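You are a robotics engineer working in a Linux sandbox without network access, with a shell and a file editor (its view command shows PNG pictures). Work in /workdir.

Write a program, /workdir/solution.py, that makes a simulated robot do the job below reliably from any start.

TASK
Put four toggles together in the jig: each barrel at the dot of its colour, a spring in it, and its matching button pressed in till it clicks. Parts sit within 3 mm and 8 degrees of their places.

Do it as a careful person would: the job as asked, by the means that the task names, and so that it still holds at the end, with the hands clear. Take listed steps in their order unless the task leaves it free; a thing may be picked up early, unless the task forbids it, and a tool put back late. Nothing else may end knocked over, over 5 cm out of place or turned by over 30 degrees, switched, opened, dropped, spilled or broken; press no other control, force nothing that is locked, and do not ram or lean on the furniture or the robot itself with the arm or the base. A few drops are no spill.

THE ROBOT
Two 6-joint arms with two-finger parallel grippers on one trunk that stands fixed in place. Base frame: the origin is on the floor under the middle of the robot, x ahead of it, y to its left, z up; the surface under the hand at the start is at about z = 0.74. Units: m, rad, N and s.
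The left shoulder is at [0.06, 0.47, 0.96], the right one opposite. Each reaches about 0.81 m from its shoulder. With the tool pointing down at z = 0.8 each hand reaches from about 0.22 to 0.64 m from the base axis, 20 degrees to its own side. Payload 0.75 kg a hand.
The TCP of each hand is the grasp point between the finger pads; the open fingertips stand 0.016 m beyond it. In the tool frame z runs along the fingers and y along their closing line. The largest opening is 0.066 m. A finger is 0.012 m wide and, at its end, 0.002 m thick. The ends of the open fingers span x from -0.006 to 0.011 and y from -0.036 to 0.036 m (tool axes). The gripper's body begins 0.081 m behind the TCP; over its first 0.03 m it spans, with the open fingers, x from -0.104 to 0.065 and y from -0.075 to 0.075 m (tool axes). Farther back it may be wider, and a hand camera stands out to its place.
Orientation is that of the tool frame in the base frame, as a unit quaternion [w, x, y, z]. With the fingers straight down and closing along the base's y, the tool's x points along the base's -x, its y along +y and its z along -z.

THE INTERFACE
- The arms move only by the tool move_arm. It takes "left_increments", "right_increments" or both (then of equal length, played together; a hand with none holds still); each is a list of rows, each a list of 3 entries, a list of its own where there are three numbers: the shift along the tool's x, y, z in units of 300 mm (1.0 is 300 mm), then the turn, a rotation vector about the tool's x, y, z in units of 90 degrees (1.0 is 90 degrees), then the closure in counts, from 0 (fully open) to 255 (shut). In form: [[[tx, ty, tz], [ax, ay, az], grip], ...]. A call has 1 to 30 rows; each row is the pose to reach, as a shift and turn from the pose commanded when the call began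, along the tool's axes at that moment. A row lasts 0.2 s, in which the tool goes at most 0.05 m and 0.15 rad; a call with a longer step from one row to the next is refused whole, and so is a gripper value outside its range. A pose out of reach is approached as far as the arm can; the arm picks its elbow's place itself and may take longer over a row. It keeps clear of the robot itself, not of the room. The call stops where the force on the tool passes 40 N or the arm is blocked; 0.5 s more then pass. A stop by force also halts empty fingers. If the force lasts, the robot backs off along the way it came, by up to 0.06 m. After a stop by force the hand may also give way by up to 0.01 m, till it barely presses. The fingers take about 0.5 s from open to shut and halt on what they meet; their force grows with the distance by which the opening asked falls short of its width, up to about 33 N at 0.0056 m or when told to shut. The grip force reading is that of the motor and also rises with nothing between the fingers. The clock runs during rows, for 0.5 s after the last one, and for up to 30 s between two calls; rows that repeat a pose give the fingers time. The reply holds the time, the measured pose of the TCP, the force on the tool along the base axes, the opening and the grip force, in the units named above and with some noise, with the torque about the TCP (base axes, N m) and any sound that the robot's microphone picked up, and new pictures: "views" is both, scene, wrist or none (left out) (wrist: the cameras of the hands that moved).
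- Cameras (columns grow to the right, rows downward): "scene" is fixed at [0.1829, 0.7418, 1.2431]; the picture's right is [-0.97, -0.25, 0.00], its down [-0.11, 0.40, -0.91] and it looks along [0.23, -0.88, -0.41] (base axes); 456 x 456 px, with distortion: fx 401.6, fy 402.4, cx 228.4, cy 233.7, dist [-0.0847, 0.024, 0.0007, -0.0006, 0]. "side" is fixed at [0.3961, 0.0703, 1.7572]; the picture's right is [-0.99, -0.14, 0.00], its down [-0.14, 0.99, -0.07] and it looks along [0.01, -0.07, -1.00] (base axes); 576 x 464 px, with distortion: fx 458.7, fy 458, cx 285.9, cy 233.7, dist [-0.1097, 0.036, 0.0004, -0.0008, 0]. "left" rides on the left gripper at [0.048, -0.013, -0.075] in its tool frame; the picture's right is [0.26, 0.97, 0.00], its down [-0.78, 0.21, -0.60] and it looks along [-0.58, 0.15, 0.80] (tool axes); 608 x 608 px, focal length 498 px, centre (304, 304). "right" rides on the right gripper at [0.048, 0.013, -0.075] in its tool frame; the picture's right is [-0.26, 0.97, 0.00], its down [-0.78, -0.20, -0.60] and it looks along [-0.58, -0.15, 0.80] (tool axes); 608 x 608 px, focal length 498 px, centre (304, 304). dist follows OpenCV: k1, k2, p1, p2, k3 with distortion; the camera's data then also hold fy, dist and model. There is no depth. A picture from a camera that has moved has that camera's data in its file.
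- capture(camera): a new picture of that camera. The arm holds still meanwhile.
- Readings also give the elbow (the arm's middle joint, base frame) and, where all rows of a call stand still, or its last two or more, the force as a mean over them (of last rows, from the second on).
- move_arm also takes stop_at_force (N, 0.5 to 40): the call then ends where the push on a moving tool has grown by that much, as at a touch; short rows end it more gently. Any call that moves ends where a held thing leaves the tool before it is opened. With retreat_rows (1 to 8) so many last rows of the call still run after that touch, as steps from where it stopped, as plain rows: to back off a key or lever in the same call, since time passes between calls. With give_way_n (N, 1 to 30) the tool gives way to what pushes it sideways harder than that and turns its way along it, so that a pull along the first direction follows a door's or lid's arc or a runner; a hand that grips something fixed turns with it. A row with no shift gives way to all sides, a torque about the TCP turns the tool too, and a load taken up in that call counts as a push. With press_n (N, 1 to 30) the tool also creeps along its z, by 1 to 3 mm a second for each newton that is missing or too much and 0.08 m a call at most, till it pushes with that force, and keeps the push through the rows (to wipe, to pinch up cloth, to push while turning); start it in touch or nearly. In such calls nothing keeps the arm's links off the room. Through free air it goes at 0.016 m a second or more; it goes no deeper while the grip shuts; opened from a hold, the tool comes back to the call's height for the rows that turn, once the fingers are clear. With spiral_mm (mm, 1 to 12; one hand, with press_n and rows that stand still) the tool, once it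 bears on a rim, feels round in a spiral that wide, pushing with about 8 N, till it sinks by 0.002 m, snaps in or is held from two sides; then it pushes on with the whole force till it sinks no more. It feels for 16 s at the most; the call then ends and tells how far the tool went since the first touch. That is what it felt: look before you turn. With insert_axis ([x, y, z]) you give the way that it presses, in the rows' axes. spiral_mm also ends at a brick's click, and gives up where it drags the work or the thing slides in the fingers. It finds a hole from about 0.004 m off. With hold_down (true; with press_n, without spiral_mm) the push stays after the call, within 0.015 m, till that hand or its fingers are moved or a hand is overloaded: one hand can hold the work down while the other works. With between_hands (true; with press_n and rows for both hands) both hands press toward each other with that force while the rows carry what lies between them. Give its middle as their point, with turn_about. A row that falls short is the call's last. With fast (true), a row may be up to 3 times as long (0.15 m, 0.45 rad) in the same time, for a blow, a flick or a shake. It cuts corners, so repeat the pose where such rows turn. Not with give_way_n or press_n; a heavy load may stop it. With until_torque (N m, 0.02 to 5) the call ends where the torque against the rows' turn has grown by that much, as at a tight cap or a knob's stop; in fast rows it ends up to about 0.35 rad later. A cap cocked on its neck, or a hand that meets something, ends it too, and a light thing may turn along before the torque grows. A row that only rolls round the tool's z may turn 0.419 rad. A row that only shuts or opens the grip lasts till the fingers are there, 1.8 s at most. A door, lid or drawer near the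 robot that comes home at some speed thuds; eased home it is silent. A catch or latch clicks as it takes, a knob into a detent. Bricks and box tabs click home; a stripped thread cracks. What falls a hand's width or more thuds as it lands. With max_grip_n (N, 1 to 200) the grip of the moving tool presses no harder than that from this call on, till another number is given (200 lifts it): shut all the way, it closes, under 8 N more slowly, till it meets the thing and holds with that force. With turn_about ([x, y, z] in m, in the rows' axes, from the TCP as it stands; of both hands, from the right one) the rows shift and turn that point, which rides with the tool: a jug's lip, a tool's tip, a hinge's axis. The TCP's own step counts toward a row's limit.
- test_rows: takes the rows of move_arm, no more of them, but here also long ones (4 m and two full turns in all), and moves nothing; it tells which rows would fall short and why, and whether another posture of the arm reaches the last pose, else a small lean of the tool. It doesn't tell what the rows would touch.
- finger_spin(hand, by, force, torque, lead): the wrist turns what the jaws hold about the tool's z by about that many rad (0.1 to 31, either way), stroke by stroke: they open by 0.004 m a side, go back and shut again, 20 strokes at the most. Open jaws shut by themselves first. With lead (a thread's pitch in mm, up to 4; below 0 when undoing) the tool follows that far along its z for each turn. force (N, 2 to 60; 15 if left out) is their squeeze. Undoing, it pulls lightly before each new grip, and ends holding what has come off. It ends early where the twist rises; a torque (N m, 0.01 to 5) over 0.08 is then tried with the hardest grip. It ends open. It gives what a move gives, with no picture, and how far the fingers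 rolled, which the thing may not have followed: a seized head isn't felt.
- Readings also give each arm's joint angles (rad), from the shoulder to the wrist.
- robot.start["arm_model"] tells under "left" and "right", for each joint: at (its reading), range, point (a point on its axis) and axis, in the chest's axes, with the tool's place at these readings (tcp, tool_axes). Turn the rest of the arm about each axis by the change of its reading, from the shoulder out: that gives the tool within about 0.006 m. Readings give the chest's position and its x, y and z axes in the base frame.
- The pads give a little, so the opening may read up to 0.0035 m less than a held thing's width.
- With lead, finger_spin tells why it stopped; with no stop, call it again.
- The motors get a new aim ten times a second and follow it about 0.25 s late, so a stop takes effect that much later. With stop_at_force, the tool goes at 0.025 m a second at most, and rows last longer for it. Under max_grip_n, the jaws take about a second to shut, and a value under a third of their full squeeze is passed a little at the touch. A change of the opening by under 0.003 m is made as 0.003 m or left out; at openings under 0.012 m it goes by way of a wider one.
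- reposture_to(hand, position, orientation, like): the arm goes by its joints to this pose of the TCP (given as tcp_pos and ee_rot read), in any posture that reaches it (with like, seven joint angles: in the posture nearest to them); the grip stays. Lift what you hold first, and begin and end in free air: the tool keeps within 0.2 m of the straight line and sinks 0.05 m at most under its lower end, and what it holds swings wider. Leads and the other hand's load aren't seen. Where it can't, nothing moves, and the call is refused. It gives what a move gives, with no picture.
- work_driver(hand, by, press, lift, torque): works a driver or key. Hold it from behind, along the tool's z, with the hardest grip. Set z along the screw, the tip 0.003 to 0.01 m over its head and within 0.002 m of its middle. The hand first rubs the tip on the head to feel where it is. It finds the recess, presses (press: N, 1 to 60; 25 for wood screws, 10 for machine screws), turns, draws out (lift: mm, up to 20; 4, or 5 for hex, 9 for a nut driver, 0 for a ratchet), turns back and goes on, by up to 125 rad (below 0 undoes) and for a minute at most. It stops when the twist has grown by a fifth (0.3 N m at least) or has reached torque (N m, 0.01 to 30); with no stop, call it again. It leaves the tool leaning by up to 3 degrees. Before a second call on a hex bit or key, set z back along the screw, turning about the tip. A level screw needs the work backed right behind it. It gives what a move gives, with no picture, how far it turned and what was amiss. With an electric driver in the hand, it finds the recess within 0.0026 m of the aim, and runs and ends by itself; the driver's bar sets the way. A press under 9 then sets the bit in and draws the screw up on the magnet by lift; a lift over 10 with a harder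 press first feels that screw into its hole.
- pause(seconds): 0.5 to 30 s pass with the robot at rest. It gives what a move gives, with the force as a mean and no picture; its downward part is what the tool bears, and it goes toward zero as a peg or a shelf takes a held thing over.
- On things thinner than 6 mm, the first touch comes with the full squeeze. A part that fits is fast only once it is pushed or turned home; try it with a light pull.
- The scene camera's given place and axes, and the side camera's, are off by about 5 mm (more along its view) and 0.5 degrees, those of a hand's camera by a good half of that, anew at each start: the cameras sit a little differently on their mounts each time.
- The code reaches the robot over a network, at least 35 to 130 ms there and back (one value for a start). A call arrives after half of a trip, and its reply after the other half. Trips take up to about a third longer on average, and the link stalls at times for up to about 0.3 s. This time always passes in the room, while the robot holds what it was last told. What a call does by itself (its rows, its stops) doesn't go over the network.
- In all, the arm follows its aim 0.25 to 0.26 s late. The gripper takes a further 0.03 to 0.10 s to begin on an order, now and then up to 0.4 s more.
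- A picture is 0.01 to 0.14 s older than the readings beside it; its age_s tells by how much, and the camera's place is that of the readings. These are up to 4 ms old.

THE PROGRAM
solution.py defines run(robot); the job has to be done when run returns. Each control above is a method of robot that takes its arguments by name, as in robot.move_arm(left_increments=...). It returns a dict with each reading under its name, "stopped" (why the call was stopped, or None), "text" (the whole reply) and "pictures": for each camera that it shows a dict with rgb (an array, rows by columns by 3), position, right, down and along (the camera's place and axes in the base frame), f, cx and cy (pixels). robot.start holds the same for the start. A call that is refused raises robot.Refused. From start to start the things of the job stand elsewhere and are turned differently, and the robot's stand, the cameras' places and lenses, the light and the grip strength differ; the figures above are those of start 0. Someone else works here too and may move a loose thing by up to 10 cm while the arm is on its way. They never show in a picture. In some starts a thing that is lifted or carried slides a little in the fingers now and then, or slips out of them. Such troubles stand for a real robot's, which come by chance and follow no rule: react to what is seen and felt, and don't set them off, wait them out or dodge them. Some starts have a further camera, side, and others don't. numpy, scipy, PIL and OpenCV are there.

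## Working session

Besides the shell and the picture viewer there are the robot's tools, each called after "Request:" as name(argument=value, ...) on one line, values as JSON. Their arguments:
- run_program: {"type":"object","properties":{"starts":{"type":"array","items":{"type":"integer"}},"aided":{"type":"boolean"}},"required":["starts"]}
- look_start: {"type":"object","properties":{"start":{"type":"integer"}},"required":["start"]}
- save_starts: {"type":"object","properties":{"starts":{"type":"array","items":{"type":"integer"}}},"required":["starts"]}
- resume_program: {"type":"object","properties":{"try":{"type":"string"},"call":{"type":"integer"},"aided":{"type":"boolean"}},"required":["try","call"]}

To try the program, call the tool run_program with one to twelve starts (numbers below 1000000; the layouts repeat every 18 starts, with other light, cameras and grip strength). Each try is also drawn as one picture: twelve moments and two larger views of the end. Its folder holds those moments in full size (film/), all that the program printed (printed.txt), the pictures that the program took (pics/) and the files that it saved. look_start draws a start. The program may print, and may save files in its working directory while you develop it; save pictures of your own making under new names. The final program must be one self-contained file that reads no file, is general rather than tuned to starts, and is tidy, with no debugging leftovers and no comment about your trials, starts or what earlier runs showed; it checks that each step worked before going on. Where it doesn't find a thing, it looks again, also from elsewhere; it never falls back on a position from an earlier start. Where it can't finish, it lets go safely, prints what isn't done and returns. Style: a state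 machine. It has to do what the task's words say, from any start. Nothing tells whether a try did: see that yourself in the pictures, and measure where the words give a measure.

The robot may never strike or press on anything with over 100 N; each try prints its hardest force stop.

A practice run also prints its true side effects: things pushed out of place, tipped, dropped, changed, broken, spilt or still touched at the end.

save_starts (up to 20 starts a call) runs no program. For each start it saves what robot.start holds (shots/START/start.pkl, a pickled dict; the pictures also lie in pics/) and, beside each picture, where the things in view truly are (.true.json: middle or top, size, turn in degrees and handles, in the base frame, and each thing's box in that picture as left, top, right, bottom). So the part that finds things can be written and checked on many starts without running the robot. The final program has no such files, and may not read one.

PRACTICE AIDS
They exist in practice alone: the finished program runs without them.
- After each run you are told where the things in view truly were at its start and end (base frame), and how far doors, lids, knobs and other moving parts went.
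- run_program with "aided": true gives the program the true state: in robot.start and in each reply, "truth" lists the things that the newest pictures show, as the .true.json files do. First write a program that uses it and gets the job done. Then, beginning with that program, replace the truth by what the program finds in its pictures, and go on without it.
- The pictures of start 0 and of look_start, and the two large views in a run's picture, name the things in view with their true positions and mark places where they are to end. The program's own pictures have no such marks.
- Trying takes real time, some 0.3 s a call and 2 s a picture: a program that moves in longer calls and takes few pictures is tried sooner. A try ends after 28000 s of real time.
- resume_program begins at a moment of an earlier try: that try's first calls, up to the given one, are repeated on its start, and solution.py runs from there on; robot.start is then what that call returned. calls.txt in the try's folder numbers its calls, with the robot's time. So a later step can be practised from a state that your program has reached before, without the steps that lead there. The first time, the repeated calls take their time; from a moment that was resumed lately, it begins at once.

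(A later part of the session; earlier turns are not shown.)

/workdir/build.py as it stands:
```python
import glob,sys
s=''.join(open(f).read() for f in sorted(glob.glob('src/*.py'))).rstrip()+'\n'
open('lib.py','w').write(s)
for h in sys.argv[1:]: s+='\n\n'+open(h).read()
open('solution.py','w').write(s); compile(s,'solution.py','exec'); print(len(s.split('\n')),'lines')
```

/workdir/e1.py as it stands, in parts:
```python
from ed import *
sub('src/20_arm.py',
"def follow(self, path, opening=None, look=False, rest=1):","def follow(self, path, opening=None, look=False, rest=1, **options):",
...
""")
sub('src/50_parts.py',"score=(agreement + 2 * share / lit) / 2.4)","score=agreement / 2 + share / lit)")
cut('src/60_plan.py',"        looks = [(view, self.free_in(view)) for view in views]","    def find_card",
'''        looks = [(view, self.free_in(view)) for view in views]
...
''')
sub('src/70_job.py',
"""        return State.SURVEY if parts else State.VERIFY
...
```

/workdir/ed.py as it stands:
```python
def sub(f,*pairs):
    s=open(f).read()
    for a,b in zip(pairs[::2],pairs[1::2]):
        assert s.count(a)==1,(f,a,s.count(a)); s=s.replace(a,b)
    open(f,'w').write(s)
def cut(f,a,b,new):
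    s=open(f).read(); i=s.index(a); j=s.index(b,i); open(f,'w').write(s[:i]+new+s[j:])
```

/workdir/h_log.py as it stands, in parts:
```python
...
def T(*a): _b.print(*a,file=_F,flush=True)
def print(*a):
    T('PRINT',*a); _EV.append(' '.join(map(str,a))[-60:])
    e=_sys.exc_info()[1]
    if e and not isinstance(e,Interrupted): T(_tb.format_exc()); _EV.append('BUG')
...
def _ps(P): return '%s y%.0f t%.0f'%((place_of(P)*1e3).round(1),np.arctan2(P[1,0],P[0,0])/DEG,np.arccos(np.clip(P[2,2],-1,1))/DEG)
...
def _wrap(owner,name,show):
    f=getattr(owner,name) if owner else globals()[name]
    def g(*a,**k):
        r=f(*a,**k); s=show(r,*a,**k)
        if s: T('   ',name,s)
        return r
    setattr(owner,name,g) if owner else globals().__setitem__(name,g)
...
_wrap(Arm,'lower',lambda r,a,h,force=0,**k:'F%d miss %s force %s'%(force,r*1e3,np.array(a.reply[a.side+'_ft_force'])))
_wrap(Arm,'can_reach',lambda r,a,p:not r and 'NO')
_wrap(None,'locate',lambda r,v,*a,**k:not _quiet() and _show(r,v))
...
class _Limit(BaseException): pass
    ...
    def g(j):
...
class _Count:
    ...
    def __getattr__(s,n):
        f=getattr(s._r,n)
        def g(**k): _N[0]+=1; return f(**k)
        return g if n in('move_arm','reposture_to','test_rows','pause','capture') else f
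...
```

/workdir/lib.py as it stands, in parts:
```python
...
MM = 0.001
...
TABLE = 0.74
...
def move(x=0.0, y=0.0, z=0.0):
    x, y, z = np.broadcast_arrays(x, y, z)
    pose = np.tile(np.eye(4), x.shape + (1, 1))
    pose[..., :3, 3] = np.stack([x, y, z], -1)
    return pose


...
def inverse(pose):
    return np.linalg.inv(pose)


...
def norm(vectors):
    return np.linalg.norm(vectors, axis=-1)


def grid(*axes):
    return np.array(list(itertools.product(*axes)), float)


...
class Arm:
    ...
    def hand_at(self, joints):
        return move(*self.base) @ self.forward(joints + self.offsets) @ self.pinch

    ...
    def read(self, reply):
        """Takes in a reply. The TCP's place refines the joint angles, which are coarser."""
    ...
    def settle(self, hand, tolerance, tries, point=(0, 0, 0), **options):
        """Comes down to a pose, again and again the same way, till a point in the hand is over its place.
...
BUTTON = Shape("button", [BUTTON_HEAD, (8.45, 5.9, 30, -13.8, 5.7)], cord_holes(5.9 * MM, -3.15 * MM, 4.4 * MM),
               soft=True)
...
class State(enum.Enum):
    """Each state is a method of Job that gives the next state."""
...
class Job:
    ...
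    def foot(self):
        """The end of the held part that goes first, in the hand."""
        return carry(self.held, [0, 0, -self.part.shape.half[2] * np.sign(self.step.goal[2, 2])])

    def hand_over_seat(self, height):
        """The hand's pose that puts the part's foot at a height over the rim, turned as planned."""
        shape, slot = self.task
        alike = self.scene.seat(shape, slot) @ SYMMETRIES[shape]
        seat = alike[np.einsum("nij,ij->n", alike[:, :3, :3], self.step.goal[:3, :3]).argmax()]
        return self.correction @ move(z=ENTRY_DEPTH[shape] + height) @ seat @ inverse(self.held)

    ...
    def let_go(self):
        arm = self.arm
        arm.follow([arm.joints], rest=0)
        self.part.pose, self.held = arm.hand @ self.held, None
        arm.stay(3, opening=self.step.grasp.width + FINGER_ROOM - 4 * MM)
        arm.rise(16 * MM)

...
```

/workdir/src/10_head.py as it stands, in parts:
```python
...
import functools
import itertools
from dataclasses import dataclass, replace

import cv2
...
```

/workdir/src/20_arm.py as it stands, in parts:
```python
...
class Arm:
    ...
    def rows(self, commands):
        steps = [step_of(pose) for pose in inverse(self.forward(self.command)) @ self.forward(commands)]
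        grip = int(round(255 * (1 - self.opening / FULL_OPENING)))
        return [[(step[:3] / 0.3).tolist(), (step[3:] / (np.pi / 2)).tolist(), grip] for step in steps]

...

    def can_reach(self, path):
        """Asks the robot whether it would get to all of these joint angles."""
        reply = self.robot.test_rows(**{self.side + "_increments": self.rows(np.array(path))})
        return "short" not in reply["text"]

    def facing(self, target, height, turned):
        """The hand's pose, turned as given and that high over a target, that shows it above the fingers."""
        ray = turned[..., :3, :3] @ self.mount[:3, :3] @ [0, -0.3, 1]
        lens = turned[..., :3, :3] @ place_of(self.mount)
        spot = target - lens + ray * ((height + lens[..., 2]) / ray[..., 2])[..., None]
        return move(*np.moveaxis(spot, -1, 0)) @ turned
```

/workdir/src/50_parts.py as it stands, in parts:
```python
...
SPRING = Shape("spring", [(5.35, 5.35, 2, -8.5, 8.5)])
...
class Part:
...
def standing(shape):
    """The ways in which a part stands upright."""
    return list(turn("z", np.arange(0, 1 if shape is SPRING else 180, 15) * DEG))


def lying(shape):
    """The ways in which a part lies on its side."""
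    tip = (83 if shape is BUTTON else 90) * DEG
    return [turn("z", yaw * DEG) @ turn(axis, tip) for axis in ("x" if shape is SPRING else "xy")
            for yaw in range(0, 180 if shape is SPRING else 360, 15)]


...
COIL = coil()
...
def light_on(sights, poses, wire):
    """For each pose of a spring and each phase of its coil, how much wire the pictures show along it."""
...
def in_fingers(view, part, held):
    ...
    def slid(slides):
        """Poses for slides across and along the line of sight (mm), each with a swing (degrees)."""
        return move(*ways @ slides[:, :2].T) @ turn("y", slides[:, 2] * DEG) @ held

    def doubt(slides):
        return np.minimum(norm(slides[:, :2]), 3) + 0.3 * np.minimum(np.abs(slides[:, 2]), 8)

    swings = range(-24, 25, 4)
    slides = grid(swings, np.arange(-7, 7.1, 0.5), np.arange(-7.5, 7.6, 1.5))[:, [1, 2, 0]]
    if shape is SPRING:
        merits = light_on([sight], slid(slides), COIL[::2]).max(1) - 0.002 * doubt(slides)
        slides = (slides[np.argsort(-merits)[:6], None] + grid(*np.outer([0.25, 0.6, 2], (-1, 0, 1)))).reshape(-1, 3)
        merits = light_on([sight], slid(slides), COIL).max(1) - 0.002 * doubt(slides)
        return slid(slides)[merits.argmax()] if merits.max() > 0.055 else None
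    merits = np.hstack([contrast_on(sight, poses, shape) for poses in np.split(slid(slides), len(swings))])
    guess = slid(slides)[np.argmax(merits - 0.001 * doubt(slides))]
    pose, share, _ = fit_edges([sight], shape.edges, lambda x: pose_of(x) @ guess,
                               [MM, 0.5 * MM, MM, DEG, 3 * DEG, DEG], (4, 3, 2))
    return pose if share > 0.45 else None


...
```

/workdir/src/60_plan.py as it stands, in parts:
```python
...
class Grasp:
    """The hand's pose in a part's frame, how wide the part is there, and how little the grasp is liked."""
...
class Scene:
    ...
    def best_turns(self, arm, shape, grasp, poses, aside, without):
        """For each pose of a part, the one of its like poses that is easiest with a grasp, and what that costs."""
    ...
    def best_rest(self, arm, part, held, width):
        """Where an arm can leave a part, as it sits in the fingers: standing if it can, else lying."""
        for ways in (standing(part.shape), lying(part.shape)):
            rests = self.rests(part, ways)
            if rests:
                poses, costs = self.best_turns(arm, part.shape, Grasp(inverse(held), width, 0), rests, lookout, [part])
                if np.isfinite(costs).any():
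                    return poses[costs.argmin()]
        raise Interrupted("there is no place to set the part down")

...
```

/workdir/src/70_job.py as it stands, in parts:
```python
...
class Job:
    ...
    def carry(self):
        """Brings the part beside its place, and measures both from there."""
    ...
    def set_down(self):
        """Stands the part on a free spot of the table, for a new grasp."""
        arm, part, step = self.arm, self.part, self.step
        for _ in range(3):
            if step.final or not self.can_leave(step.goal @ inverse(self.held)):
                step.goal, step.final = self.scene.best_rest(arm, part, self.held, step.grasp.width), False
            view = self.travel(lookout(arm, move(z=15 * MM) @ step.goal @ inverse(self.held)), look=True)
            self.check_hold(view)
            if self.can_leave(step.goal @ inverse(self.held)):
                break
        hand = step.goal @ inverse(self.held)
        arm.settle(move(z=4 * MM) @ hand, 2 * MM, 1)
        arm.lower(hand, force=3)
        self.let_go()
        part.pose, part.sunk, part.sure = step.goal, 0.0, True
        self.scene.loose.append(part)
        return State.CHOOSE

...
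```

```bash
cd /workdir && cat > e2.py <<'E'
from ed import *
cut('src/50_parts.py',"    def doubt(slides):","    merits = np.hstack([contrast_on",
'''    def doubt(slides):
        end_on = abs(away @ held[:3, 2]) > 0.88  # a spring's swing doesn't show then
        weights = [0, 0.3, 30 if end_on else 0.4] if shape is SPRING else [0, 0, 0.2]
        return np.minimum(norm(slides[:, :2]), 3) + np.abs(slides) @ weights

    swings = range(-24, 25, 4)
    slides = grid(swings, np.arange(-7, 7.1, 0.5), np.arange(-7.5, 7.6, 1.5))[:, [1, 2, 0]]
    if shape is SPRING:
        merits = light_on([sight], slid(slides), COIL[::2]).max(1) - 0.002 * doubt(slides)
        slides = (slides[np.argsort(-merits)[:6], None] + grid(*np.outer([0.25, 0.6, 2], (-1, 0, 1)))).reshape(-1, 3)
        merits = light_on([sight], slid(slides), COIL).max(1) - 0.002 * doubt(slides)
        return slid(slides)[merits.argmax()] if merits.max() > 0.055 else None
''')
sub('src/60_plan.py',
"""        for ways in (standing(part.shape), lying(part.shape)):
            rests = self.rests(part, ways)
            if rests:
                poses, costs = self.best_turns(arm, part.shape, Grasp(inverse(held), width, 0), rests, lookout, [part])
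                if np.isfinite(costs).any():
                    return poses[costs.argmin()]
""","""        grasp = Grasp(inverse(held), width, 0)
        for drop, ways in itertools.product((0, 3 * MM, 7 * MM), (standing(part.shape), lying(part.shape))):
            rests = [move(z=drop) @ rest for rest in self.rests(part, ways)]
            if rests:
                poses, costs = self.best_turns(arm, part.shape, grasp, rests, lookout, [part])
                if np.isfinite(costs).any():
                    return poses[costs.argmin()]
""")
sub('src/70_job.py',
"""        part.pose, part.sunk, part.sure = step.goal, 0.0, True
""","""        drop = carry(step.goal, part.shape.points)[:, 2].min() - TABLE
        part.pose, part.sunk, part.sure = move(z=-drop) @ step.goal, 0.0, drop < MM
""")
sub('h_log.py',"_wrap(Arm,'can_reach',lambda r,a,p:not r and 'NO')","_wrap(Arm,'can_reach',lambda r,a,p:not r and 'NO %s %s %s'%(a.side,_ps(a.hand_at(p[-1])),_TXT[0][-330:].replace('\\n',' ')))",
"        def g(**k): _N[0]+=1; return f(**k)","        def g(**k): _N[0]+=1; r=f(**k); _TXT[0]=r['text']; return r","LOG=[]; ","LOG=[]; _TXT=['']; ")
E
python3 e2.py; python3 build.py; grep -c "can_reach NO" runs/01[679]_*/trace.txt | tr '\n' ' '; grep -B2 -A1 "can_reach NO" runs/021_start9/trace.txt | cut -c1-120 | head -60
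```

```text
1815 lines
runs/016_start10/trace.txt:2 runs/016_start11/trace.txt:0 runs/016_start12/trace.txt:7 runs/016_start13/trace.txt:3 runs/016_start14/trace.txt:1 runs/016_start7/trace.txt:0 runs/017_start16/trace.txt:41 runs/017_start17/trace.txt:4 runs/017_start909/trace.txt:0 runs/017_start914/trace.txt:4 runs/017_start917/trace.txt:4 runs/017_start919/trace.txt:8 runs/019_start0/trace.txt:4 runs/019_start12/trace.txt:8 runs/019_start16/trace.txt:14 runs/019_start17/trace.txt:4 runs/019_start3/trace.txt:1 runs/019_start7/trace.txt:1     settle [0.7 0.6 0.6]
    lower F3 miss [-0.8  0.4  0.4] force [-2.3 -3.8  7.6]
    can_reach NO
    can_reach NO
    can_reach NO
== spring slot 2 left cost 9.5 yaw -75>-75 tilt 0>0 w11 VIA [400.   40.  745.3] y-147 t90
--
sp2:examine call 378 real 696
    identify n3 spring [ 435.3 -130.7  745.9] y47 t90 k0 s0.92 | err[ 0.2  0.4 -0.1] dy0 tt90
    can_reach NO
    can_reach NO
    can_reach NO
== spring slot 2 right cost 9.6 yaw -43>105 tilt 0>0 w11 VIA [360.   -0.  745.3] y-147 t90
--
    settle [-0.7 -1.7 -1.7]
    lower F3 miss [-0.3 -1.2 -0.8] force [-1.1 -1.6  5.6]
    can_reach NO
    can_reach NO
    can_reach NO
== spring slot 2 left cost 9.6 yaw -75>-60 tilt 0>0 w11 VIA [320.   40.  745.3] y-132 t90
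```

```bash
cd /workdir && cat > h_trouble.py <<'E'
_LIMIT=2600; _SURVEYS=11
_done=set(); _r=[None]
def _rng(j):
    if _r[0] is None: _r[0]=np.random.default_rng(int(abs(j.arms[0].robot.start['left_tcp_pos'][0])*1e4)); j._slots=_r[0].permutation(4)
    return _r[0]
_press=Job.press; _insert=Job.insert
def _p(j):
    _rng(j)
    if j.task not in _done and j.task[1] in j._slots[:2]:
        _done.add(j.task); _EV.append('NOPRESS'); T('NOPRESS'); j.let_go(); return State.VERIFY
    return _press(j)
def _i(j):
    g=_rng(j)
    if j.task not in _done and (j.task[0] is SPRING and j.task[1]==j._slots[0] or j.task[0] is BUTTON and j.task[1]==j._slots[2]):
        _done.add(j.task); a=g.uniform(0,6.28); d=g.uniform(3,6)*MM; _EV.append('RIM'); T('RIM',a,d)
        j.arm.settle(move(d*np.cos(a),d*np.sin(a))@j.hand_over_seat(1*MM),1*MM,2,j.foot()); j.let_go(); return State.VERIFY
    return _insert(j)
Job.press=_p; Job.insert=_i
E
python3 build.py h_log.py h_trouble.py
```

```text
1920 lines
```

Request:
run_program(starts=[12,1,4,13,8,17], aided=true)

```text
start 12: the program ran to its end; ended at 2451 s after 1384 calls; force stops 0; side effects: none; picture: runs/022_start12/film.png
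truly, at the start (base frame, m): red toggle barrel middle [0.415, 0.071, 0.757], turned 75.0 degrees; toggle spring middle [0.289, -0.035, 0.753], turned -85.0 degrees; yellow toggle barrel middle [0.314, 0.048, 0.757], turned -84.0 degrees; toggle spring middle [0.293, -0.071, 0.753], turned -85.0 degrees; green toggle barrel middle [0.402, -0.002, 0.757], turned -98.0 degrees; toggle spring middle [0.296, -0.107, 0.753], turned -85.0 degrees; blue toggle barrel middle [0.26, 0.086, 0.757], turned 48.0 degrees; toggle spring middle [0.3, -0.143, 0.753], turned -85.0 degrees; red toggle button middle [0.345, -0.287, 0.759], turned -82.0 degrees; yellow toggle button middle [0.386, -0.233, 0.759], turned -82.0 degrees; green toggle button middle [0.338, -0.239, 0.759], turned -82.0 degrees; blue toggle button middle [0.392, -0.28, 0.759], turned -82.0 degrees; spring holder middle [0.294, -0.089, 0.744], turned -85.0 degrees; button holder middle [0.365, -0.26, 0.745], turned -82.0 degrees; white cord reel middle [0.418, 0.27, 0.761], turned -90.0 degrees; orange cord reel middle [0.479, 0.27, 0.761], turned -90.0 degrees
truly, at the end (base frame, m): red toggle barrel middle [0.488, -0.032, 0.765], turned 92.0 degrees; toggle spring middle [0.488, -0.189, 0.759], turned -43.0 degrees; yellow toggle barrel middle [0.489, -0.084, 0.765], turned -90.0 degrees; toggle spring middle [0.489, -0.135, 0.764], turned -24.0 degrees; green toggle barrel middle [0.488, -0.139, 0.767], turned -90.0 degrees; toggle spring middle [0.488, -0.084, 0.759], turned -42.0 degrees; blue toggle barrel middle [0.488, -0.188, 0.765], turned -90.0 degrees; toggle spring middle [0.488, -0.031, 0.759], turned 17.0 degrees; red toggle button middle [0.488, -0.032, 0.782], turned -88.0 degrees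; yellow toggle button middle [0.489, -0.084, 0.782], turned -90.0 degrees; green toggle button middle [0.358, -0.005, 0.754], turned -30.0 degrees; blue toggle button middle [0.488, -0.188, 0.782], turned -91.0 degrees; half-round ring middle [0.38, -0.438, 0.745], turned -105.0 degrees; sample case middle [0.38, -0.61, 0.75], turned -90.0 degrees; strap buckle middle [0.31, -0.382, 0.746], turned -82.0 degrees; folded green shorts middle [0.497, 0.513, 0.763], turned -89.0 degrees
real 1532 cpu 129 MB 556 RIM | sp0:examine | NOPRESS | bu0:push_home | RIM | bu2:push_home | bu2:examine | bu2:set_down | bu2:set_down | bu2:set_down | bu2:set_down | bu2:set_down | bu2:set_down | bu2:set_down | bu2:set_down | bu2:set_down | bu2:set_down | bu2:set_down | NOPRESS | bu3:push_home | Not done: the button of the green toggle.

start 1: the program ran to its end; ended at 1418 s after 703 calls; force stops 0; side effects: none; picture: runs/022_start1/film.png
truly, at the start (base frame, m): red toggle barrel middle [0.594, 0.228, 0.757], turned 60.0 degrees; toggle spring middle [0.405, 0.106, 0.753], turned -89.0 degrees; yellow toggle barrel middle [0.413, 0.233, 0.757], turned 178.0 degrees; toggle spring middle [0.406, 0.07, 0.753], turned -89.0 degrees; green toggle barrel middle [0.315, 0.09, 0.757], turned -86.0 degrees; toggle spring middle [0.407, 0.034, 0.753], turned -89.0 degrees; blue toggle barrel middle [0.333, 0.034, 0.757], turned 96.0 degrees; toggle spring middle [0.408, -0.002, 0.753], turned -89.0 degrees; red toggle button middle [0.337, -0.129, 0.759], turned -122.0 degrees; yellow toggle button middle [0.403, -0.114, 0.759], turned -122.0 degrees; green toggle button middle [0.362, -0.088, 0.759], turned -122.0 degrees; blue toggle button middle [0.377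, -0.154, 0.759], turned -122.0 degrees; button holder middle [0.37, -0.121, 0.745], turned -122.0 degrees; spring holder middle [0.406, 0.052, 0.744], turned -89.0 degrees; strap buckle middle [0.36, -0.232, 0.746], turned -82.0 degrees; oval cord lock middle [0.5, -0.232, 0.746], turned -160.0 degrees
truly, at the end (base frame, m): red toggle barrel middle [0.538, 0.118, 0.765], turned 90.0 degrees; toggle spring middle [0.538, -0.038, 0.759], turned -73.0 degrees; yellow toggle barrel middle [0.538, 0.065, 0.765], turned -91.0 degrees; green toggle barrel middle [0.538, 0.014, 0.765], turned -90.0 degrees; blue toggle barrel middle [0.538, -0.038, 0.765], turned 90.0 degrees; red toggle button middle [0.538, 0.118, 0.782], turned -90.0 degrees; yellow toggle button middle [0.538, 0.065, 0.782], turned -91.0 degrees; green toggle button middle [0.538, 0.014, 0.782], turned -91.0 degrees; blue toggle button middle [0.407, -0.03, 0.755], turned 91.0 degrees; sample case middle [0.43, -0.46, 0.75], turned -90.0 degrees; white cord reel middle [0.468, 0.42, 0.761], turned -90.0 degrees; orange cord reel middle [0.529, 0.42, 0.761], turned -90.0 degrees; half-round ring middle [0.43, -0.288, 0.745], turned -105.0 degrees; reel holder middle [0.56, 0.5, 0.762], turned 0.0 degrees; folded green shorts middle [0.546, 0.663, 0.763], turned -89.0 degrees; strap buckle middle [0.36, -0.232, 0.746], turned -82.0 degrees
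real 909 cpu 167 MB 412 RIM | sp1:examine | NOPRESS | bu1:push_home | NOPRESS | bu2:push_home | RIM | bu3:survey | bu3:examine | bu3:survey | bu3:examine | bu3:survey | bu3:examine | bu3:survey | bu3:survey | bu3:examine | bu3:survey | bu3:survey | bu3:survey | Not done: the button of the blue toggle.

start 4: the program ran to its end; ended at 1569 s after 734 calls; force stops 0; side effects: none; picture: runs/022_start4/film.png
truly, at the start (base frame, m): red toggle barrel middle [0.387, 0.146, 0.757], turned -52.0 degrees; toggle spring middle [0.349, 0.053, 0.753], turned -57.0 degrees; yellow toggle barrel middle [0.382, 0.203, 0.757], turned -62.0 degrees; toggle spring middle [0.368, 0.023, 0.753], turned -57.0 degrees; green toggle barrel middle [0.465, 0.119, 0.757], turned -119.0 degrees; toggle spring middle [0.388, -0.007, 0.753], turned -57.0 degrees; blue toggle barrel middle [0.302, 0.173, 0.757], turned -114.0 degrees; toggle spring middle [0.407, -0.037, 0.753], turned -57.0 degrees; red toggle button middle [0.409, -0.195, 0.759], turned -99.0 degrees; yellow toggle button middle [0.464, -0.155, 0.759], turned -99.0 degrees; green toggle button middle [0.416, -0.148, 0.759], turned -99.0 degrees; blue toggle button middle [0.457, -0.203, 0.759], turned -99.0 degrees; button holder middle [0.436, -0.175, 0.745], turned -99.0 degrees; spring holder middle [0.378, 0.008, 0.744], turned -57.0 degrees; white cord reel middle [0.468, 0.37, 0.761], turned -90.0 degrees; strap buckle middle [0.36, -0.282, 0.746], turned -82.0 degrees
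truly, at the end (base frame, m): red toggle barrel middle [0.538, 0.068, 0.765], turned -90.0 degrees; toggle spring middle [0.538, -0.087, 0.759], turned -9.0 degrees; yellow toggle barrel middle [0.538, 0.016, 0.765], turned 89.0 degrees; toggle spring middle [0.539, -0.035, 0.759], turned -11.0 degrees; green toggle barrel middle [0.539, -0.035, 0.765], turned 90.0 degrees; toggle spring middle [0.538, 0.068, 0.759], turned -51.0 degrees; blue toggle barrel middle [0.538, -0.088, 0.765], turned -91.0 degrees; toggle spring middle [0.538, 0.016, 0.759], turned -52.0 degrees; red toggle button middle [0.538, 0.068, 0.782], turned 91.0 degrees; yellow toggle button middle [0.642, -0.03, 0.747], turned -129.0 degrees; green toggle button middle [0.539, -0.035, 0.782], turned -90.0 degrees; blue toggle button middle [0.538, -0.088, 0.782], turned -91.0 degrees; sample case middle [0.43, -0.51, 0.75], turned -90.0 degrees; white cord reel middle [0.468, 0.37, 0.761], turned -90.0 degrees; half-round ring middle [0.43, -0.338, 0.745], turned -105.0 degrees; strap buckle middle [0.36, -0.282, 0.746], turned -82.0 degrees
real 1047 cpu 208 MB 417 ba2:set_down | RIM | bu0:set_down | bu1:set_down | RIM | bu1:survey | bu1:examine | bu1:survey | bu1:examine | bu1:survey | bu1:examine | bu1:survey | bu1:examine | bu1:survey | bu1:examine | bu1:survey | bu1:survey | bu1:examine | bu1:survey | NOPRESS | bu2:push_home | NOPRESS | bu3:push_home | Not done: the button of the yellow toggle.

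start 13: the program ran to its end; ended at 1756 s after 721 calls; force stops 0; side effects: none; picture: runs/022_start13/film.png
truly, at the start (base frame, m): red toggle barrel middle [0.481, 0.008, 0.757], turned -113.0 degrees; toggle spring middle [0.404, -0.099, 0.753], turned -93.0 degrees; yellow toggle barrel middle [0.36, -0.022, 0.757], turned 172.0 degrees; toggle spring middle [0.402, -0.135, 0.753], turned -93.0 degrees; green toggle barrel middle [0.543, 0.007, 0.757], turned -71.0 degrees; toggle spring middle [0.4, -0.171, 0.753], turned -93.0 degrees; blue toggle barrel middle [0.318, -0.119, 0.757], turned 140.0 degrees; toggle spring middle [0.398, -0.207, 0.753], turned -93.0 degrees; red toggle button middle [0.35, -0.351, 0.759], turned -77.0 degrees; yellow toggle button middle [0.386, -0.294, 0.759], turned -77.0 degrees; green toggle button middle [0.339, -0.305, 0.759], turned -77.0 degrees; blue toggle button middle [0.397, -0.341, 0.759], turned -77.0 degrees; spring holder middle [0.401, -0.153, 0.744], turned -93.0 degrees; white cord reel middle [0.468, 0.22, 0.761], turned -90.0 degrees; button holder middle [0.368, -0.323, 0.745], turned -77.0 degrees; strap buckle middle [0.36, -0.432, 0.746], turned -82.0 degrees
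truly, at the end (base frame, m): red toggle barrel middle [0.538, -0.082, 0.765], turned -90.0 degrees; yellow toggle barrel middle [0.538, -0.135, 0.765], turned 91.0 degrees; green toggle barrel middle [0.529, -0.186, 0.768], turned -87.0 degrees; blue toggle barrel middle [0.538, -0.238, 0.765], turned 90.0 degrees; toggle spring middle [0.625, 0.052, 0.746], turned 88.0 degrees; red toggle button middle [0.538, -0.082, 0.782], turned -90.0 degrees; yellow toggle button middle [0.538, -0.135, 0.782], turned -89.0 degrees; green toggle button middle [0.505, -0.193, 0.773], turned -87.0 degrees; blue toggle button middle [0.397, -0.341, 0.759], turned -77.0 degrees; bell cord end middle [0.635, -0.432, 0.747], turned 10.0 degrees; strap slider middle [0.57, -0.488, 0.745], turned -10.0 degrees; oval cord lock middle [0.5, -0.432, 0.746], turned -160.0 degrees; sample case lid middle [0.602, -0.66, 0.764], turned -90.0 degrees; half-round ring middle [0.43, -0.488, 0.745], turned -105.0 degrees; strap buckle middle [0.36, -0.432, 0.746], turned -82.0 degrees; sample case middle [0.43, -0.66, 0.75], turned -90.0 degrees
real 1232 cpu 357 MB 446 RIM | sp0:examine | sp0:survey | sp0:examine | sp1:examine | sp2:examine | sp3:survey | sp3:examine | sp3:survey | sp3:examine | sp3:survey | sp3:examine | sp3:survey | sp3:survey | sp3:examine | sp3:survey | sp3:survey | sp3:survey | NOPRESS | bu0:push_home | RIM | bu2:push_home | bu2:examine | bu2:survey | bu2:examine | bu2:survey | bu2:examine | bu2:survey | LIMIT

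start 8: the program ran to its end; ended at 1017 s after 530 calls; force stops 0; side effects: none; picture: runs/022_start8/film.png
truly, at the start (base frame, m): red toggle barrel middle [0.482, 0.031, 0.757], turned 3.0 degrees; toggle spring middle [0.432, -0.027, 0.753], turned -80.0 degrees; yellow toggle barrel middle [0.426, 0.067, 0.757], turned -7.0 degrees; toggle spring middle [0.438, -0.062, 0.753], turned -80.0 degrees; green toggle barrel middle [0.369, -0.076, 0.757], turned -117.0 degrees; toggle spring middle [0.444, -0.098, 0.753], turned -80.0 degrees; blue toggle barrel middle [0.332, 0.038, 0.757], turned -63.0 degrees; toggle spring middle [0.45, -0.133, 0.753], turned -80.0 degrees; red toggle button middle [0.402, -0.287, 0.759], turned -118.0 degrees; yellow toggle button middle [0.467, -0.267, 0.759], turned -118.0 degrees; green toggle button middle [0.424, -0.244, 0.759], turned -118.0 degrees; blue toggle button middle [0.444, -0.309, 0.759], turned -118.0 degrees; button holder middle [0.434, -0.277, 0.745], turned -118.0 degrees; spring holder middle [0.441, -0.08, 0.744], turned -80.0 degrees; strap buckle middle [0.36, -0.382, 0.746], turned -82.0 degrees; oval cord lock middle [0.5, -0.382, 0.746], turned -160.0 degrees
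truly, at the end (base frame, m): red toggle barrel middle [0.538, -0.033, 0.765], turned -90.0 degrees; toggle spring middle [0.537, -0.033, 0.759], turned -15.0 degrees; yellow toggle barrel middle [0.538, -0.083, 0.765], turned -90.0 degrees; toggle spring middle [0.537, -0.188, 0.759], turned -44.0 degrees; green toggle barrel middle [0.539, -0.136, 0.765], turned -90.0 degrees; toggle spring middle [0.538, -0.084, 0.759], turned -105.0 degrees; blue toggle barrel middle [0.538, -0.188, 0.765], turned -90.0 degrees; toggle spring middle [0.538, -0.136, 0.759], turned -16.0 degrees; red toggle button middle [0.538, -0.033, 0.782], turned 91.0 degrees; yellow toggle button middle [0.538, -0.083, 0.782], turned -90.0 degrees; green toggle button middle [0.539, -0.136, 0.782], turned -90.0 degrees; blue toggle button middle [0.538, -0.188, 0.782], turned -90.0 degrees; strap buckle middle [0.36, -0.382, 0.746], turned -82.0 degrees; half-round ring middle [0.43, -0.438, 0.745], turned -105.0 degrees; sample case middle [0.43, -0.61, 0.75], turned -90.0 degrees; folded green shorts middle [0.547, 0.513, 0.763], turned -89.0 degrees
real 635 cpu 92 MB 346 RIM | sp1:examine | RIM | bu0:survey | bu0:examine | NOPRESS | bu1:push_home | NOPRESS | bu3:push_home | All four toggles are put together.

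start 17: the program ran to its end; ended at 1458 s after 656 calls; force stops 0; side effects: none; picture: runs/022_start17/film.png
truly, at the start (base frame, m): red toggle barrel middle [0.518, 0.089, 0.757], turned -2.0 degrees; toggle spring middle [0.315, -0.091, 0.753], turned -102.0 degrees; yellow toggle barrel middle [0.308, 0.079, 0.757], turned -81.0 degrees; toggle spring middle [0.308, -0.127, 0.753], turned -102.0 degrees; green toggle barrel middle [0.384, -0.007, 0.757], turned -111.0 degrees; toggle spring middle [0.3, -0.162, 0.753], turned -102.0 degrees; blue toggle barrel middle [0.339, 0.015, 0.757], turned -129.0 degrees; toggle spring middle [0.293, -0.197, 0.753], turned -102.0 degrees; red toggle button middle [0.395, -0.3, 0.759], turned -109.0 degrees; yellow toggle button middle [0.456, -0.271, 0.759], turned -109.0 degrees; green toggle button middle [0.411, -0.255, 0.759], turned -109.0 degrees; blue toggle button middle [0.44, -0.316, 0.759], turned -109.0 degrees; button holder middle [0.425, -0.285, 0.745], turned -109.0 degrees; strap buckle middle [0.31, -0.382, 0.746], turned -82.0 degrees; oval cord lock middle [0.45, -0.382, 0.746], turned -160.0 degrees; spring holder middle [0.304, -0.144, 0.744], turned -102.0 degrees
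truly, at the end (base frame, m): red toggle barrel middle [0.487, -0.033, 0.765], turned -90.0 degrees; yellow toggle barrel middle [0.489, -0.083, 0.765], turned -90.0 degrees; green toggle barrel middle [0.488, -0.136, 0.765], turned -90.0 degrees; toggle spring middle [0.488, -0.084, 0.759], turned -15.0 degrees; blue toggle barrel middle [0.488, -0.188, 0.765], turned 91.0 degrees; toggle spring middle [0.487, -0.032, 0.759], turned -135.0 degrees; red toggle button middle [0.551, -0.061, 0.75], turned -22.0 degrees; yellow toggle button middle [0.489, -0.083, 0.782], turned -89.0 degrees; green toggle button middle [0.488, -0.136, 0.782], turned -89.0 degrees; blue toggle button middle [0.488, -0.188, 0.782], turned -89.0 degrees; half-round ring middle [0.38, -0.438, 0.745], turned -105.0 degrees; strap buckle middle [0.31, -0.382, 0.746], turned -82.0 degrees; sample case middle [0.38, -0.61, 0.75], turned -90.0 degrees; folded green shorts middle [0.496, 0.513, 0.763], turned -89.0 degrees; folded green shorts middle [0.483, 0.503, 0.747], turned -91.0 degrees; oval cord lock middle [0.45, -0.382, 0.746], turned -160.0 degrees
real 1036 cpu 260 MB 434 RIM | RIM | bu0:push_home | bu0:survey | bu0:examine | bu0:survey | bu0:examine | bu0:survey | bu0:examine | bu0:survey | bu0:examine | bu0:survey | bu0:examine | bu0:survey | bu0:examine | bu0:survey | bu0:survey | NOPRESS | bu2:push_home | NOPRESS | bu3:push_home | Not done: the button of the red toggle.
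```

```bash
cd /workdir && F='settle\|rim_share\|calib\|^PRINT\|barrel\|^[bs][uap][0-9]:'; for s in 1 17 4; do echo == $s; awk '/RIM/{n++} n==2' runs/022_start$s/trace.txt | grep -v "$F" | cut -c1-150 | head -20; done; cat runs/022_*/trace.txt | grep "can_reach NO" | cut -c1-420 | shuf -n 12 --random-source=lib.py
```

```text
== 1
RIM 5.58801459964242 0.005496776858947649
    locate blue toggle [540.6 -38.1 782.1] y90 t0 k0 s0.63 | err[130.4  -8.2  27.1] dy-1 tt109
    locate blue toggle [540.6 -38.1 782. ] y89 t0 k3 s0.61 | err[130.4  -8.2  27. ] dy-2 tt109
    locate blue toggle [540.6 -38.1 782. ] y90 t0 k6 s0.56 | err[130.4  -8.2  27. ] dy-1 tt109
    locate blue toggle [540.7 -38.  782. ] y90 t0 k9 s0.55 | err[130.5  -8.2  27. ] dy-1 tt109
    locate blue toggle [540.7 -38.4 782. ] y89 t0 k0 s0.65 | err[130.5  -8.6  27. ] dy-2 tt109
    locate blue toggle [540.6 -38.4 782. ] y89 t0 k3 s0.60 | err[130.4  -8.6  27. ] dy-2 tt109
    locate blue toggle [540.7 -38.4 782. ] y90 t0 k6 s0.57 | err[130.5  -8.6  27. ] dy-1 tt109
    locate blue toggle [540.7 -38.4 782. ] y90 t0 k9 s0.54 | err[130.5  -8.6  27. ] dy-1 tt109
    locate blue toggle [540.8 -38.  782. ] y90 t0 k0 s0.63 | err[130.6  -8.2  27. ] dy-1 tt109
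    locate blue toggle [540.8 -38.  782.1] y89 t0 k3 s0.61 | err[130.6  -8.2  27.1] dy-2 tt109
    locate blue toggle [540.8 -37.9 782. ] y90 t0 k6 s0.56 | err[130.6  -8.1  27. ] dy-1 tt109
    locate blue toggle [540.8 -38.  782. ] y90 t0 k9 s0.54 | err[130.6  -8.2  27. ] dy-1 tt109
    take_stock bbu [409 -25] 0.78?
    identify n3 blue button [410.6 -29.9 755.9] y-88 t108 k0 s0.78 | err[ 0.4 -0.1  0.9] dy1 tt109
    can_reach NO right [410.1 -39.4 752.8] y87 t162 right hand would fall short: row 1, 2 (row 1: joint 6 at its end (1 is at the shoulder); short by 
    can_reach NO right [410.1 -39.4 752.8] y87 t162 right hand would fall short: row 1, 2 (row 1: joint 6 at its end (1 is at the shoulder); short by 
    can_reach NO right [410.1 -39.4 752.8] y87 t162 right hand would fall short: row 1, 2 (row 1: joint 6 at its end (1 is at the shoulder); short by 
    can_reach NO right [410.1 -39.4 752.8] y87 t162 right hand would fall short: row 1, 2 (row 1: joint 6 at its end (1 is at the shoulder); short by 
    can_reach NO right [410.1 -39.4 752.8] y87 t162 right hand would fall short: row 1, 2 (row 1: joint 6 at its end (1 is at the shoulder); short by 
== 17
RIM 5.346913513802748 0.005428453781370996
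    locate red toggle [489.7 -32.4 782.1] y91 t0 k0 s0.70 | err[ -4.4   5.1 -13.9] dy-0 tt0
    locate red toggle [489.6 -32.4 782.2] y90 t0 k3 s0.71 | err[ -4.5   5.1 -13.8] dy-1 tt0
    locate red toggle [489.6 -32.4 782.1] y91 t0 k6 s0.70 | err[ -4.5   5.1 -13.9] dy0 tt0
    locate red toggle [489.7 -32.5 782.2] y91 t0 k9 s0.69 | err[ -4.4   5.1 -13.8] dy-0 tt0
    locate red toggle [489.5 -33.1 782.2] y90 t0 k0 s0.71 | err[ -4.5   4.5 -13.8] dy-1 tt0
    locate red toggle [489.5 -33.1 782.1] y90 t0 k3 s0.67 | err[ -4.6   4.4 -13.9] dy-1 tt0
    locate red toggle [489.5 -33.2 782.1] y91 t0 k6 s0.67 | err[ -4.5   4.4 -13.9] dy-0 tt0
    locate red toggle [489.5 -33.2 782.1] y91 t0 k9 s0.67 | err[ -4.6   4.3 -13.9] dy0 tt0
    locate red toggle [489.9 -32.4 782.2] y91 t0 k0 s0.72 | err[ -4.2   5.1 -13.8] dy0 tt0
    locate red toggle [489.8 -32.4 782.2] y91 t0 k3 s0.69 | err[ -4.3   5.1 -13.8] dy-0 tt0
    locate red toggle [489.9 -32.4 782.2] y91 t0 k6 s0.70 | err[ -4.2   5.2 -13.8] dy0 tt0
    locate red toggle [489.9 -32.4 782.2] y91 t0 k9 s0.67 | err[ -4.1   5.1 -13.8] dy-0 tt0
    lower F4 miss [-3.5 -0.4 -9.1] force [-0.4 -0.2  1.6]
    lower F10 miss [ -0.7  -7.8 -14.1] force [ 0.3 -0.7  7.4]
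    lower F16 miss [ -1.8  -8.5 -16.9] force [ 0.7  1.1 11.1]
    lower F22 miss [ -1.7  -8.5 -16.9] force [ 1.   1.8 16.3]
    lower F28 miss [ -1.7  -9.2 -17. ] force [-0.4 -1.6 22.3]
    locate red toggle [489.  -32.8 782.1] y90 t0 k0 s0.65 | err[-64.1  28.7  32.1] dy-68 tt80
    locate red toggle [488.9 -32.8 782.1] y90 t0 k3 s0.61 | err[-64.2  28.7  32.1] dy-68 tt80
== 4
RIM 1.9190519652936022 0.0035856172223924644
    locate yellow toggle [538.1  18.  782.1] y90 t0 k0 s0.64 | err[-103.9   48.    35.1] dy39 tt83
    locate yellow toggle [538.2  18.  782.1] y90 t0 k3 s0.58 | err[-103.8   48.    35.1] dy39 tt83
    locate yellow toggle [538.1  18.  782.1] y90 t0 k6 s0.55 | err[-103.9   48.    35.1] dy39 tt83
    locate yellow toggle [538.2  18.  782.1] y90 t0 k9 s0.52 | err[-103.8   48.    35.1] dy39 tt83
    locate yellow toggle [538.5  18.6 782.1] y90 t0 k0 s0.64 | err[-103.5   48.6   35.1] dy39 tt83
    locate yellow toggle [538.5  18.6 782.1] y90 t0 k3 s0.59 | err[-103.5   48.6   35.1] dy39 tt83
    locate yellow toggle [538.6  18.5 782.1] y89 t0 k6 s0.56 | err[-103.4   48.5   35.1] dy38 tt83
    locate yellow toggle [538.4  18.6 782.1] y90 t0 k9 s0.53 | err[-103.6   48.6   35.1] dy39 tt83
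    locate yellow toggle [537.8  18.4 782.1] y90 t0 k0 s0.62 | err[-104.2   48.4   35.1] dy39 tt83
    locate yellow toggle [537.8  18.4 782.1] y90 t0 k3 s0.57 | err[-104.2   48.4   35.1] dy39 tt83
    locate yellow toggle [537.8  18.4 782.2] y90 t0 k6 s0.53 | err[-104.2   48.4   35.2] dy39 tt83
    locate yellow toggle [537.8  18.4 782.1] y90 t0 k9 s0.51 | err[-104.2   48.4   35.1] dy39 tt83
    take_stock ybu [643 -25] 0.94 L?; gbu [ 418 -147] 0.92; bbu [ 460 -201] 0.85
    identify n3 yellow button [643.9 -26.5 747.6] y51 t82 k0 s0.84 | err[1.9 3.5 0.6] dy-0 tt83
    take_stock gbu [ 418 -147] 0.91; bbu [ 459 -201] 0.87; ybu [642 -26] 0.81 L?
    identify n3 yellow button [643.7 -26.6 747.7] y51 t82 k0 s0.85 | err[1.7 3.4 0.7] dy-0 tt83
    take_stock gbu [ 419 -146] 0.92; bbu [ 459 -199] 0.90; ybu [644 -28] 0.70 L?
    identify n3 yellow button [643.9 -26.6 747.7] y51 t82 k0 s0.85 | err[1.9 3.4 0.7] dy-0 tt83
    take_stock bbu [ 459 -201] 0.92; gbu [ 418 -147] 0.89; ybu [642 -26] 0.58 L?
    can_reach NO right [409.7 -39.8 753.1] y86 t142 right hand would fall short: row 1, 2 (row 1: joint 6 at its end (1 is at the shoulder); short by 0.012 m and 1.134 rad; another posture of the arm reaches the last pose)
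    can_reach NO right [409.8 -39.4 753.1] y86 t162 right hand would fall short: row 1, 2 (row 1: joint 6 at its end (1 is at the shoulder); short by 0.01 m and 0.925 rad; another posture of the arm reaches the last pose)
    can_reach NO right [ 230.3 -125.6  908. ] y-170 t138 right hand would fall short: row 1 (row 1: the arm can't take that pose from this posture; short by 0.2 m and 0.873 rad; another posture of the arm reaches the last pose)
    can_reach NO right [ 263.4 -258.   908. ] y-125 t138 right hand would fall short: row 1 (row 1: the arm can't take that pose from this posture; short by 0.057 m and 0.122 rad; another posture of the arm reaches the last pose)
    can_reach NO right [410.1 -39.4 752.8] y86 t142 right hand would fall short: row 1, 2 (row 1: joint 6 at its end (1 is at the shoulder); short by 0.013 m and 1.152 rad; another posture of the arm reaches the last pose)
    can_reach NO right [409.7 -39.8 753.1] y86 t142 right hand would fall short: row 1, 2 (row 1: joint 6 at its end (1 is at the shoulder); short by 0.012 m and 1.134 rad; another posture of the arm reaches the last pose)
    can_reach NO right [ 377.  -143.1  828. ] y175 t138 right hand would fall short: row 1 (row 1: joint 6 at its end (1 is at the shoulder); short by 0.053 m and 0.681 rad; another posture of the arm reaches the last pose)
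    can_reach NO right [ 259.7 -268.   908. ] y-125 t138 right hand would fall short: row 1 (row 1: the arm can't take that pose from this posture; short by 0.059 m and 0.157 rad; another posture of the arm reaches the last pose)
    can_reach NO right [410.1 -39.5 752.8] y88 t162 right hand would fall short: row 1, 2 (row 1: joint 6 at its end (1 is at the shoulder); short by 0.01 m and 0.96 rad; another posture of the arm reaches the last pose)
    can_reach NO right [410.1 -39.5 752.8] y88 t162 right hand would fall short: row 1, 2 (row 1: joint 6 at its end (1 is at the shoulder); short by 0.01 m and 0.96 rad; another posture of the arm reaches the last pose)
    can_reach NO right [222.6 -75.7 908. ] y-170 t138 right hand would fall short: row 1 (row 1: joint 6 at its end (1 is at the shoulder); short by 0.203 m and 0.995 rad; another posture of the arm reaches the last pose)
    can_reach NO right [410.1 -39.4 752.8] y87 t162 right hand would fall short: row 1, 2 (row 1: joint 6 at its end (1 is at the shoulder); short by 0.01 m and 0.942 rad; another posture of the arm reaches the last pose)
```

```bash
cd /workdir && cat > e3.py <<'E'
from ed import *
cut('src/20_arm.py',"    def can_reach","    def facing",
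'''    def can_reach(self, path):
        """Asks the robot whether it would get to all of these joint angles; the way to the first doesn't count."""
        way = np.linspace(self.command, path[0], 6)[1:-1]
        reply = self.robot.test_rows(**{self.side + "_increments": self.rows(np.vstack([way, path]))})
        short_rows = re.findall(r"\\d+", reply["text"].partition("short:")[2].partition("(")[0])
        return all(int(row) <= len(way) for row in short_rows)

''')
sub('src/10_head.py',"import itertools\n","import itertools\nimport re\n")
E
python3 e3.py; python3 build.py; for s in 12 1 4 13 8 17; do awk '/NOPRESS/{f=1;n=0;printf "\n"} /push_home/{f=0} f&&/toggle/{printf "%s%s ",$9,$10; }' runs/022_start$s/trace.txt | sed 's/|//g' | cut -c1-200; done; grep -h "toggle" runs/022_start8/trace.txt | head -3;  grep -h -A9 "bu1:push_home" runs/022_start8/trace.txt | cut -c1-150
```

```text
1818 lines

k0s0.81 k3s0.82 k6s0.77 k9s0.71 
t0k0 t0k3 y90t0 t0k9 t0k0 t0k3 y91t0 y91t0 

k0s0.83 k3s0.86 t0k6 t0k9 k0s0.79 k3s0.82 k6s0.71 k9s0.66 k0s0.84 k3s0.86 k6s0.76 k9s0.69 
t0k0 k3s0.84 k6s0.72 k9s0.70 

k0s0.80 k3s0.86 k6s0.74 k9s0.71 k0s0.81 k3s0.82 k6s0.76 k9s0.70 
k0s0.81 k3s0.80 k6s0.72 k9s0.71 

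k0s0.80 k3s0.85 k6s0.76 k9s0.69 k0s0.81 k3s0.86 k6s0.73 k9s0.70 k0s0.81 k3s0.86 k6s0.75 k9s0.67 

k0s0.83 k3s0.81 k6s0.75 k9s0.68 
t0k0 t0k3 y90t0 y90t0 t0k0 t0k3 t0k6 y91t0 

t0k0 y90t0 t0k6 t0k9 
t0k0 y91t0 t0k6 t0k9 t0k0 t0k3 y91t0 y91t0 t0k0 y90t0 y90t0 t0k9 
    locate red toggle [533.6 -26.5 781.2] y89 t0 k0 s0.62 | err[80.6 39.7 25.2] dy-31 tt81
    locate red toggle [533.6 -26.5 781.2] y89 t0 k3 s0.59 | err[80.7 39.7 25.2] dy-31 tt81
    locate red toggle [533.6 -26.5 781.2] y89 t0 k6 s0.54 | err[80.6 39.7 25.2] dy-31 tt81
bu1:push_home call 451 real 552
    settle [-0.9  0.2 -0.8]
    lower F4 miss [-0.3  1.3  1.2] force [-4.2 -4.7  9.3]
    ['heard: snap']
    lower F10 miss [-0.9  0.4  0.1] force [-4.3 -3.9 15.5]
bu1:verify call 457 real 557
    locate yellow toggle [535.3 -77.6 781.7] y91 t0 k0 s0.90 | err[-0.7 -0.3 -0.3] dy-0 tt0
== green button slot 2 right cost 0.2 yaw -34>-0 tilt 15>15 w23 
bu2:reach call 461 real 560
    locate green button [ 427.  -237.9  759. ] y-120 t0 k5 s0.87 | err[ 1.2 -0.4 -0. ] dy-1 tt0
```

```bash
cd /workdir && awk 'length>120{print FILENAME":"FNR": "length": "$0}' src/*.py; python3 -m pyflakes lib.py 2>&1 | head; python3 - <<'E'
import re
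s=open('/workdir/lib.py').read()
names=set(re.findall(r'^\s*def (\w+)',s,re.M))|set(re.findall(r'^([A-Z_]{3,})\b',s,re.M))|set(re.findall(r'self\.(\w+)',s))
for n in sorted(names):
    if len(re.findall(r'\b'+n+r'\b',s))<2: print('unused',n)
E
```

```text
src/50_parts.py:119: 121:         return view.patch_mask(self.material, round(1.3 * MM * view.focal / distance) + 1 if self.shape is SPRING else 1)
src/50_parts.py:193: 121:         pose, wire = wind(sights, move(x, y) @ move(*part.place) @ turn("z", angle * DEG) @ part.moved(np.zeros(3)).pose,
src/60_plan.py:155: 121:             gap = np.minimum(self.room(hands, opening, without), self.room(aside(arm, hands), opening, without) - 4 * MM)
src/60_plan.py:224: 122:         direct = cheapest(replace(step, final=True) for *_, step in self.steps(arms, shape, [part.pose], [goal], without))
src/70_job.py:199: 121:         views = list(self.look_around(self.part.place * [1, 1, 0] + [0, 0, TABLE], 0.14, (-45, 45))) if self.part else []
src/70_job.py:210: 124:                 looks += [(view, scene.free_in(view, part)) for view in self.look_around(part.place, 60 * MM, (-70, 0, 70))]
src/70_job.py:525: 123:         missing = [f"the {shape.name} of the {order[slot]} toggle" for shape, slot in TASKS if (shape, slot) not in seated]
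python3.13: No module named pyflakes
unused __str__
```

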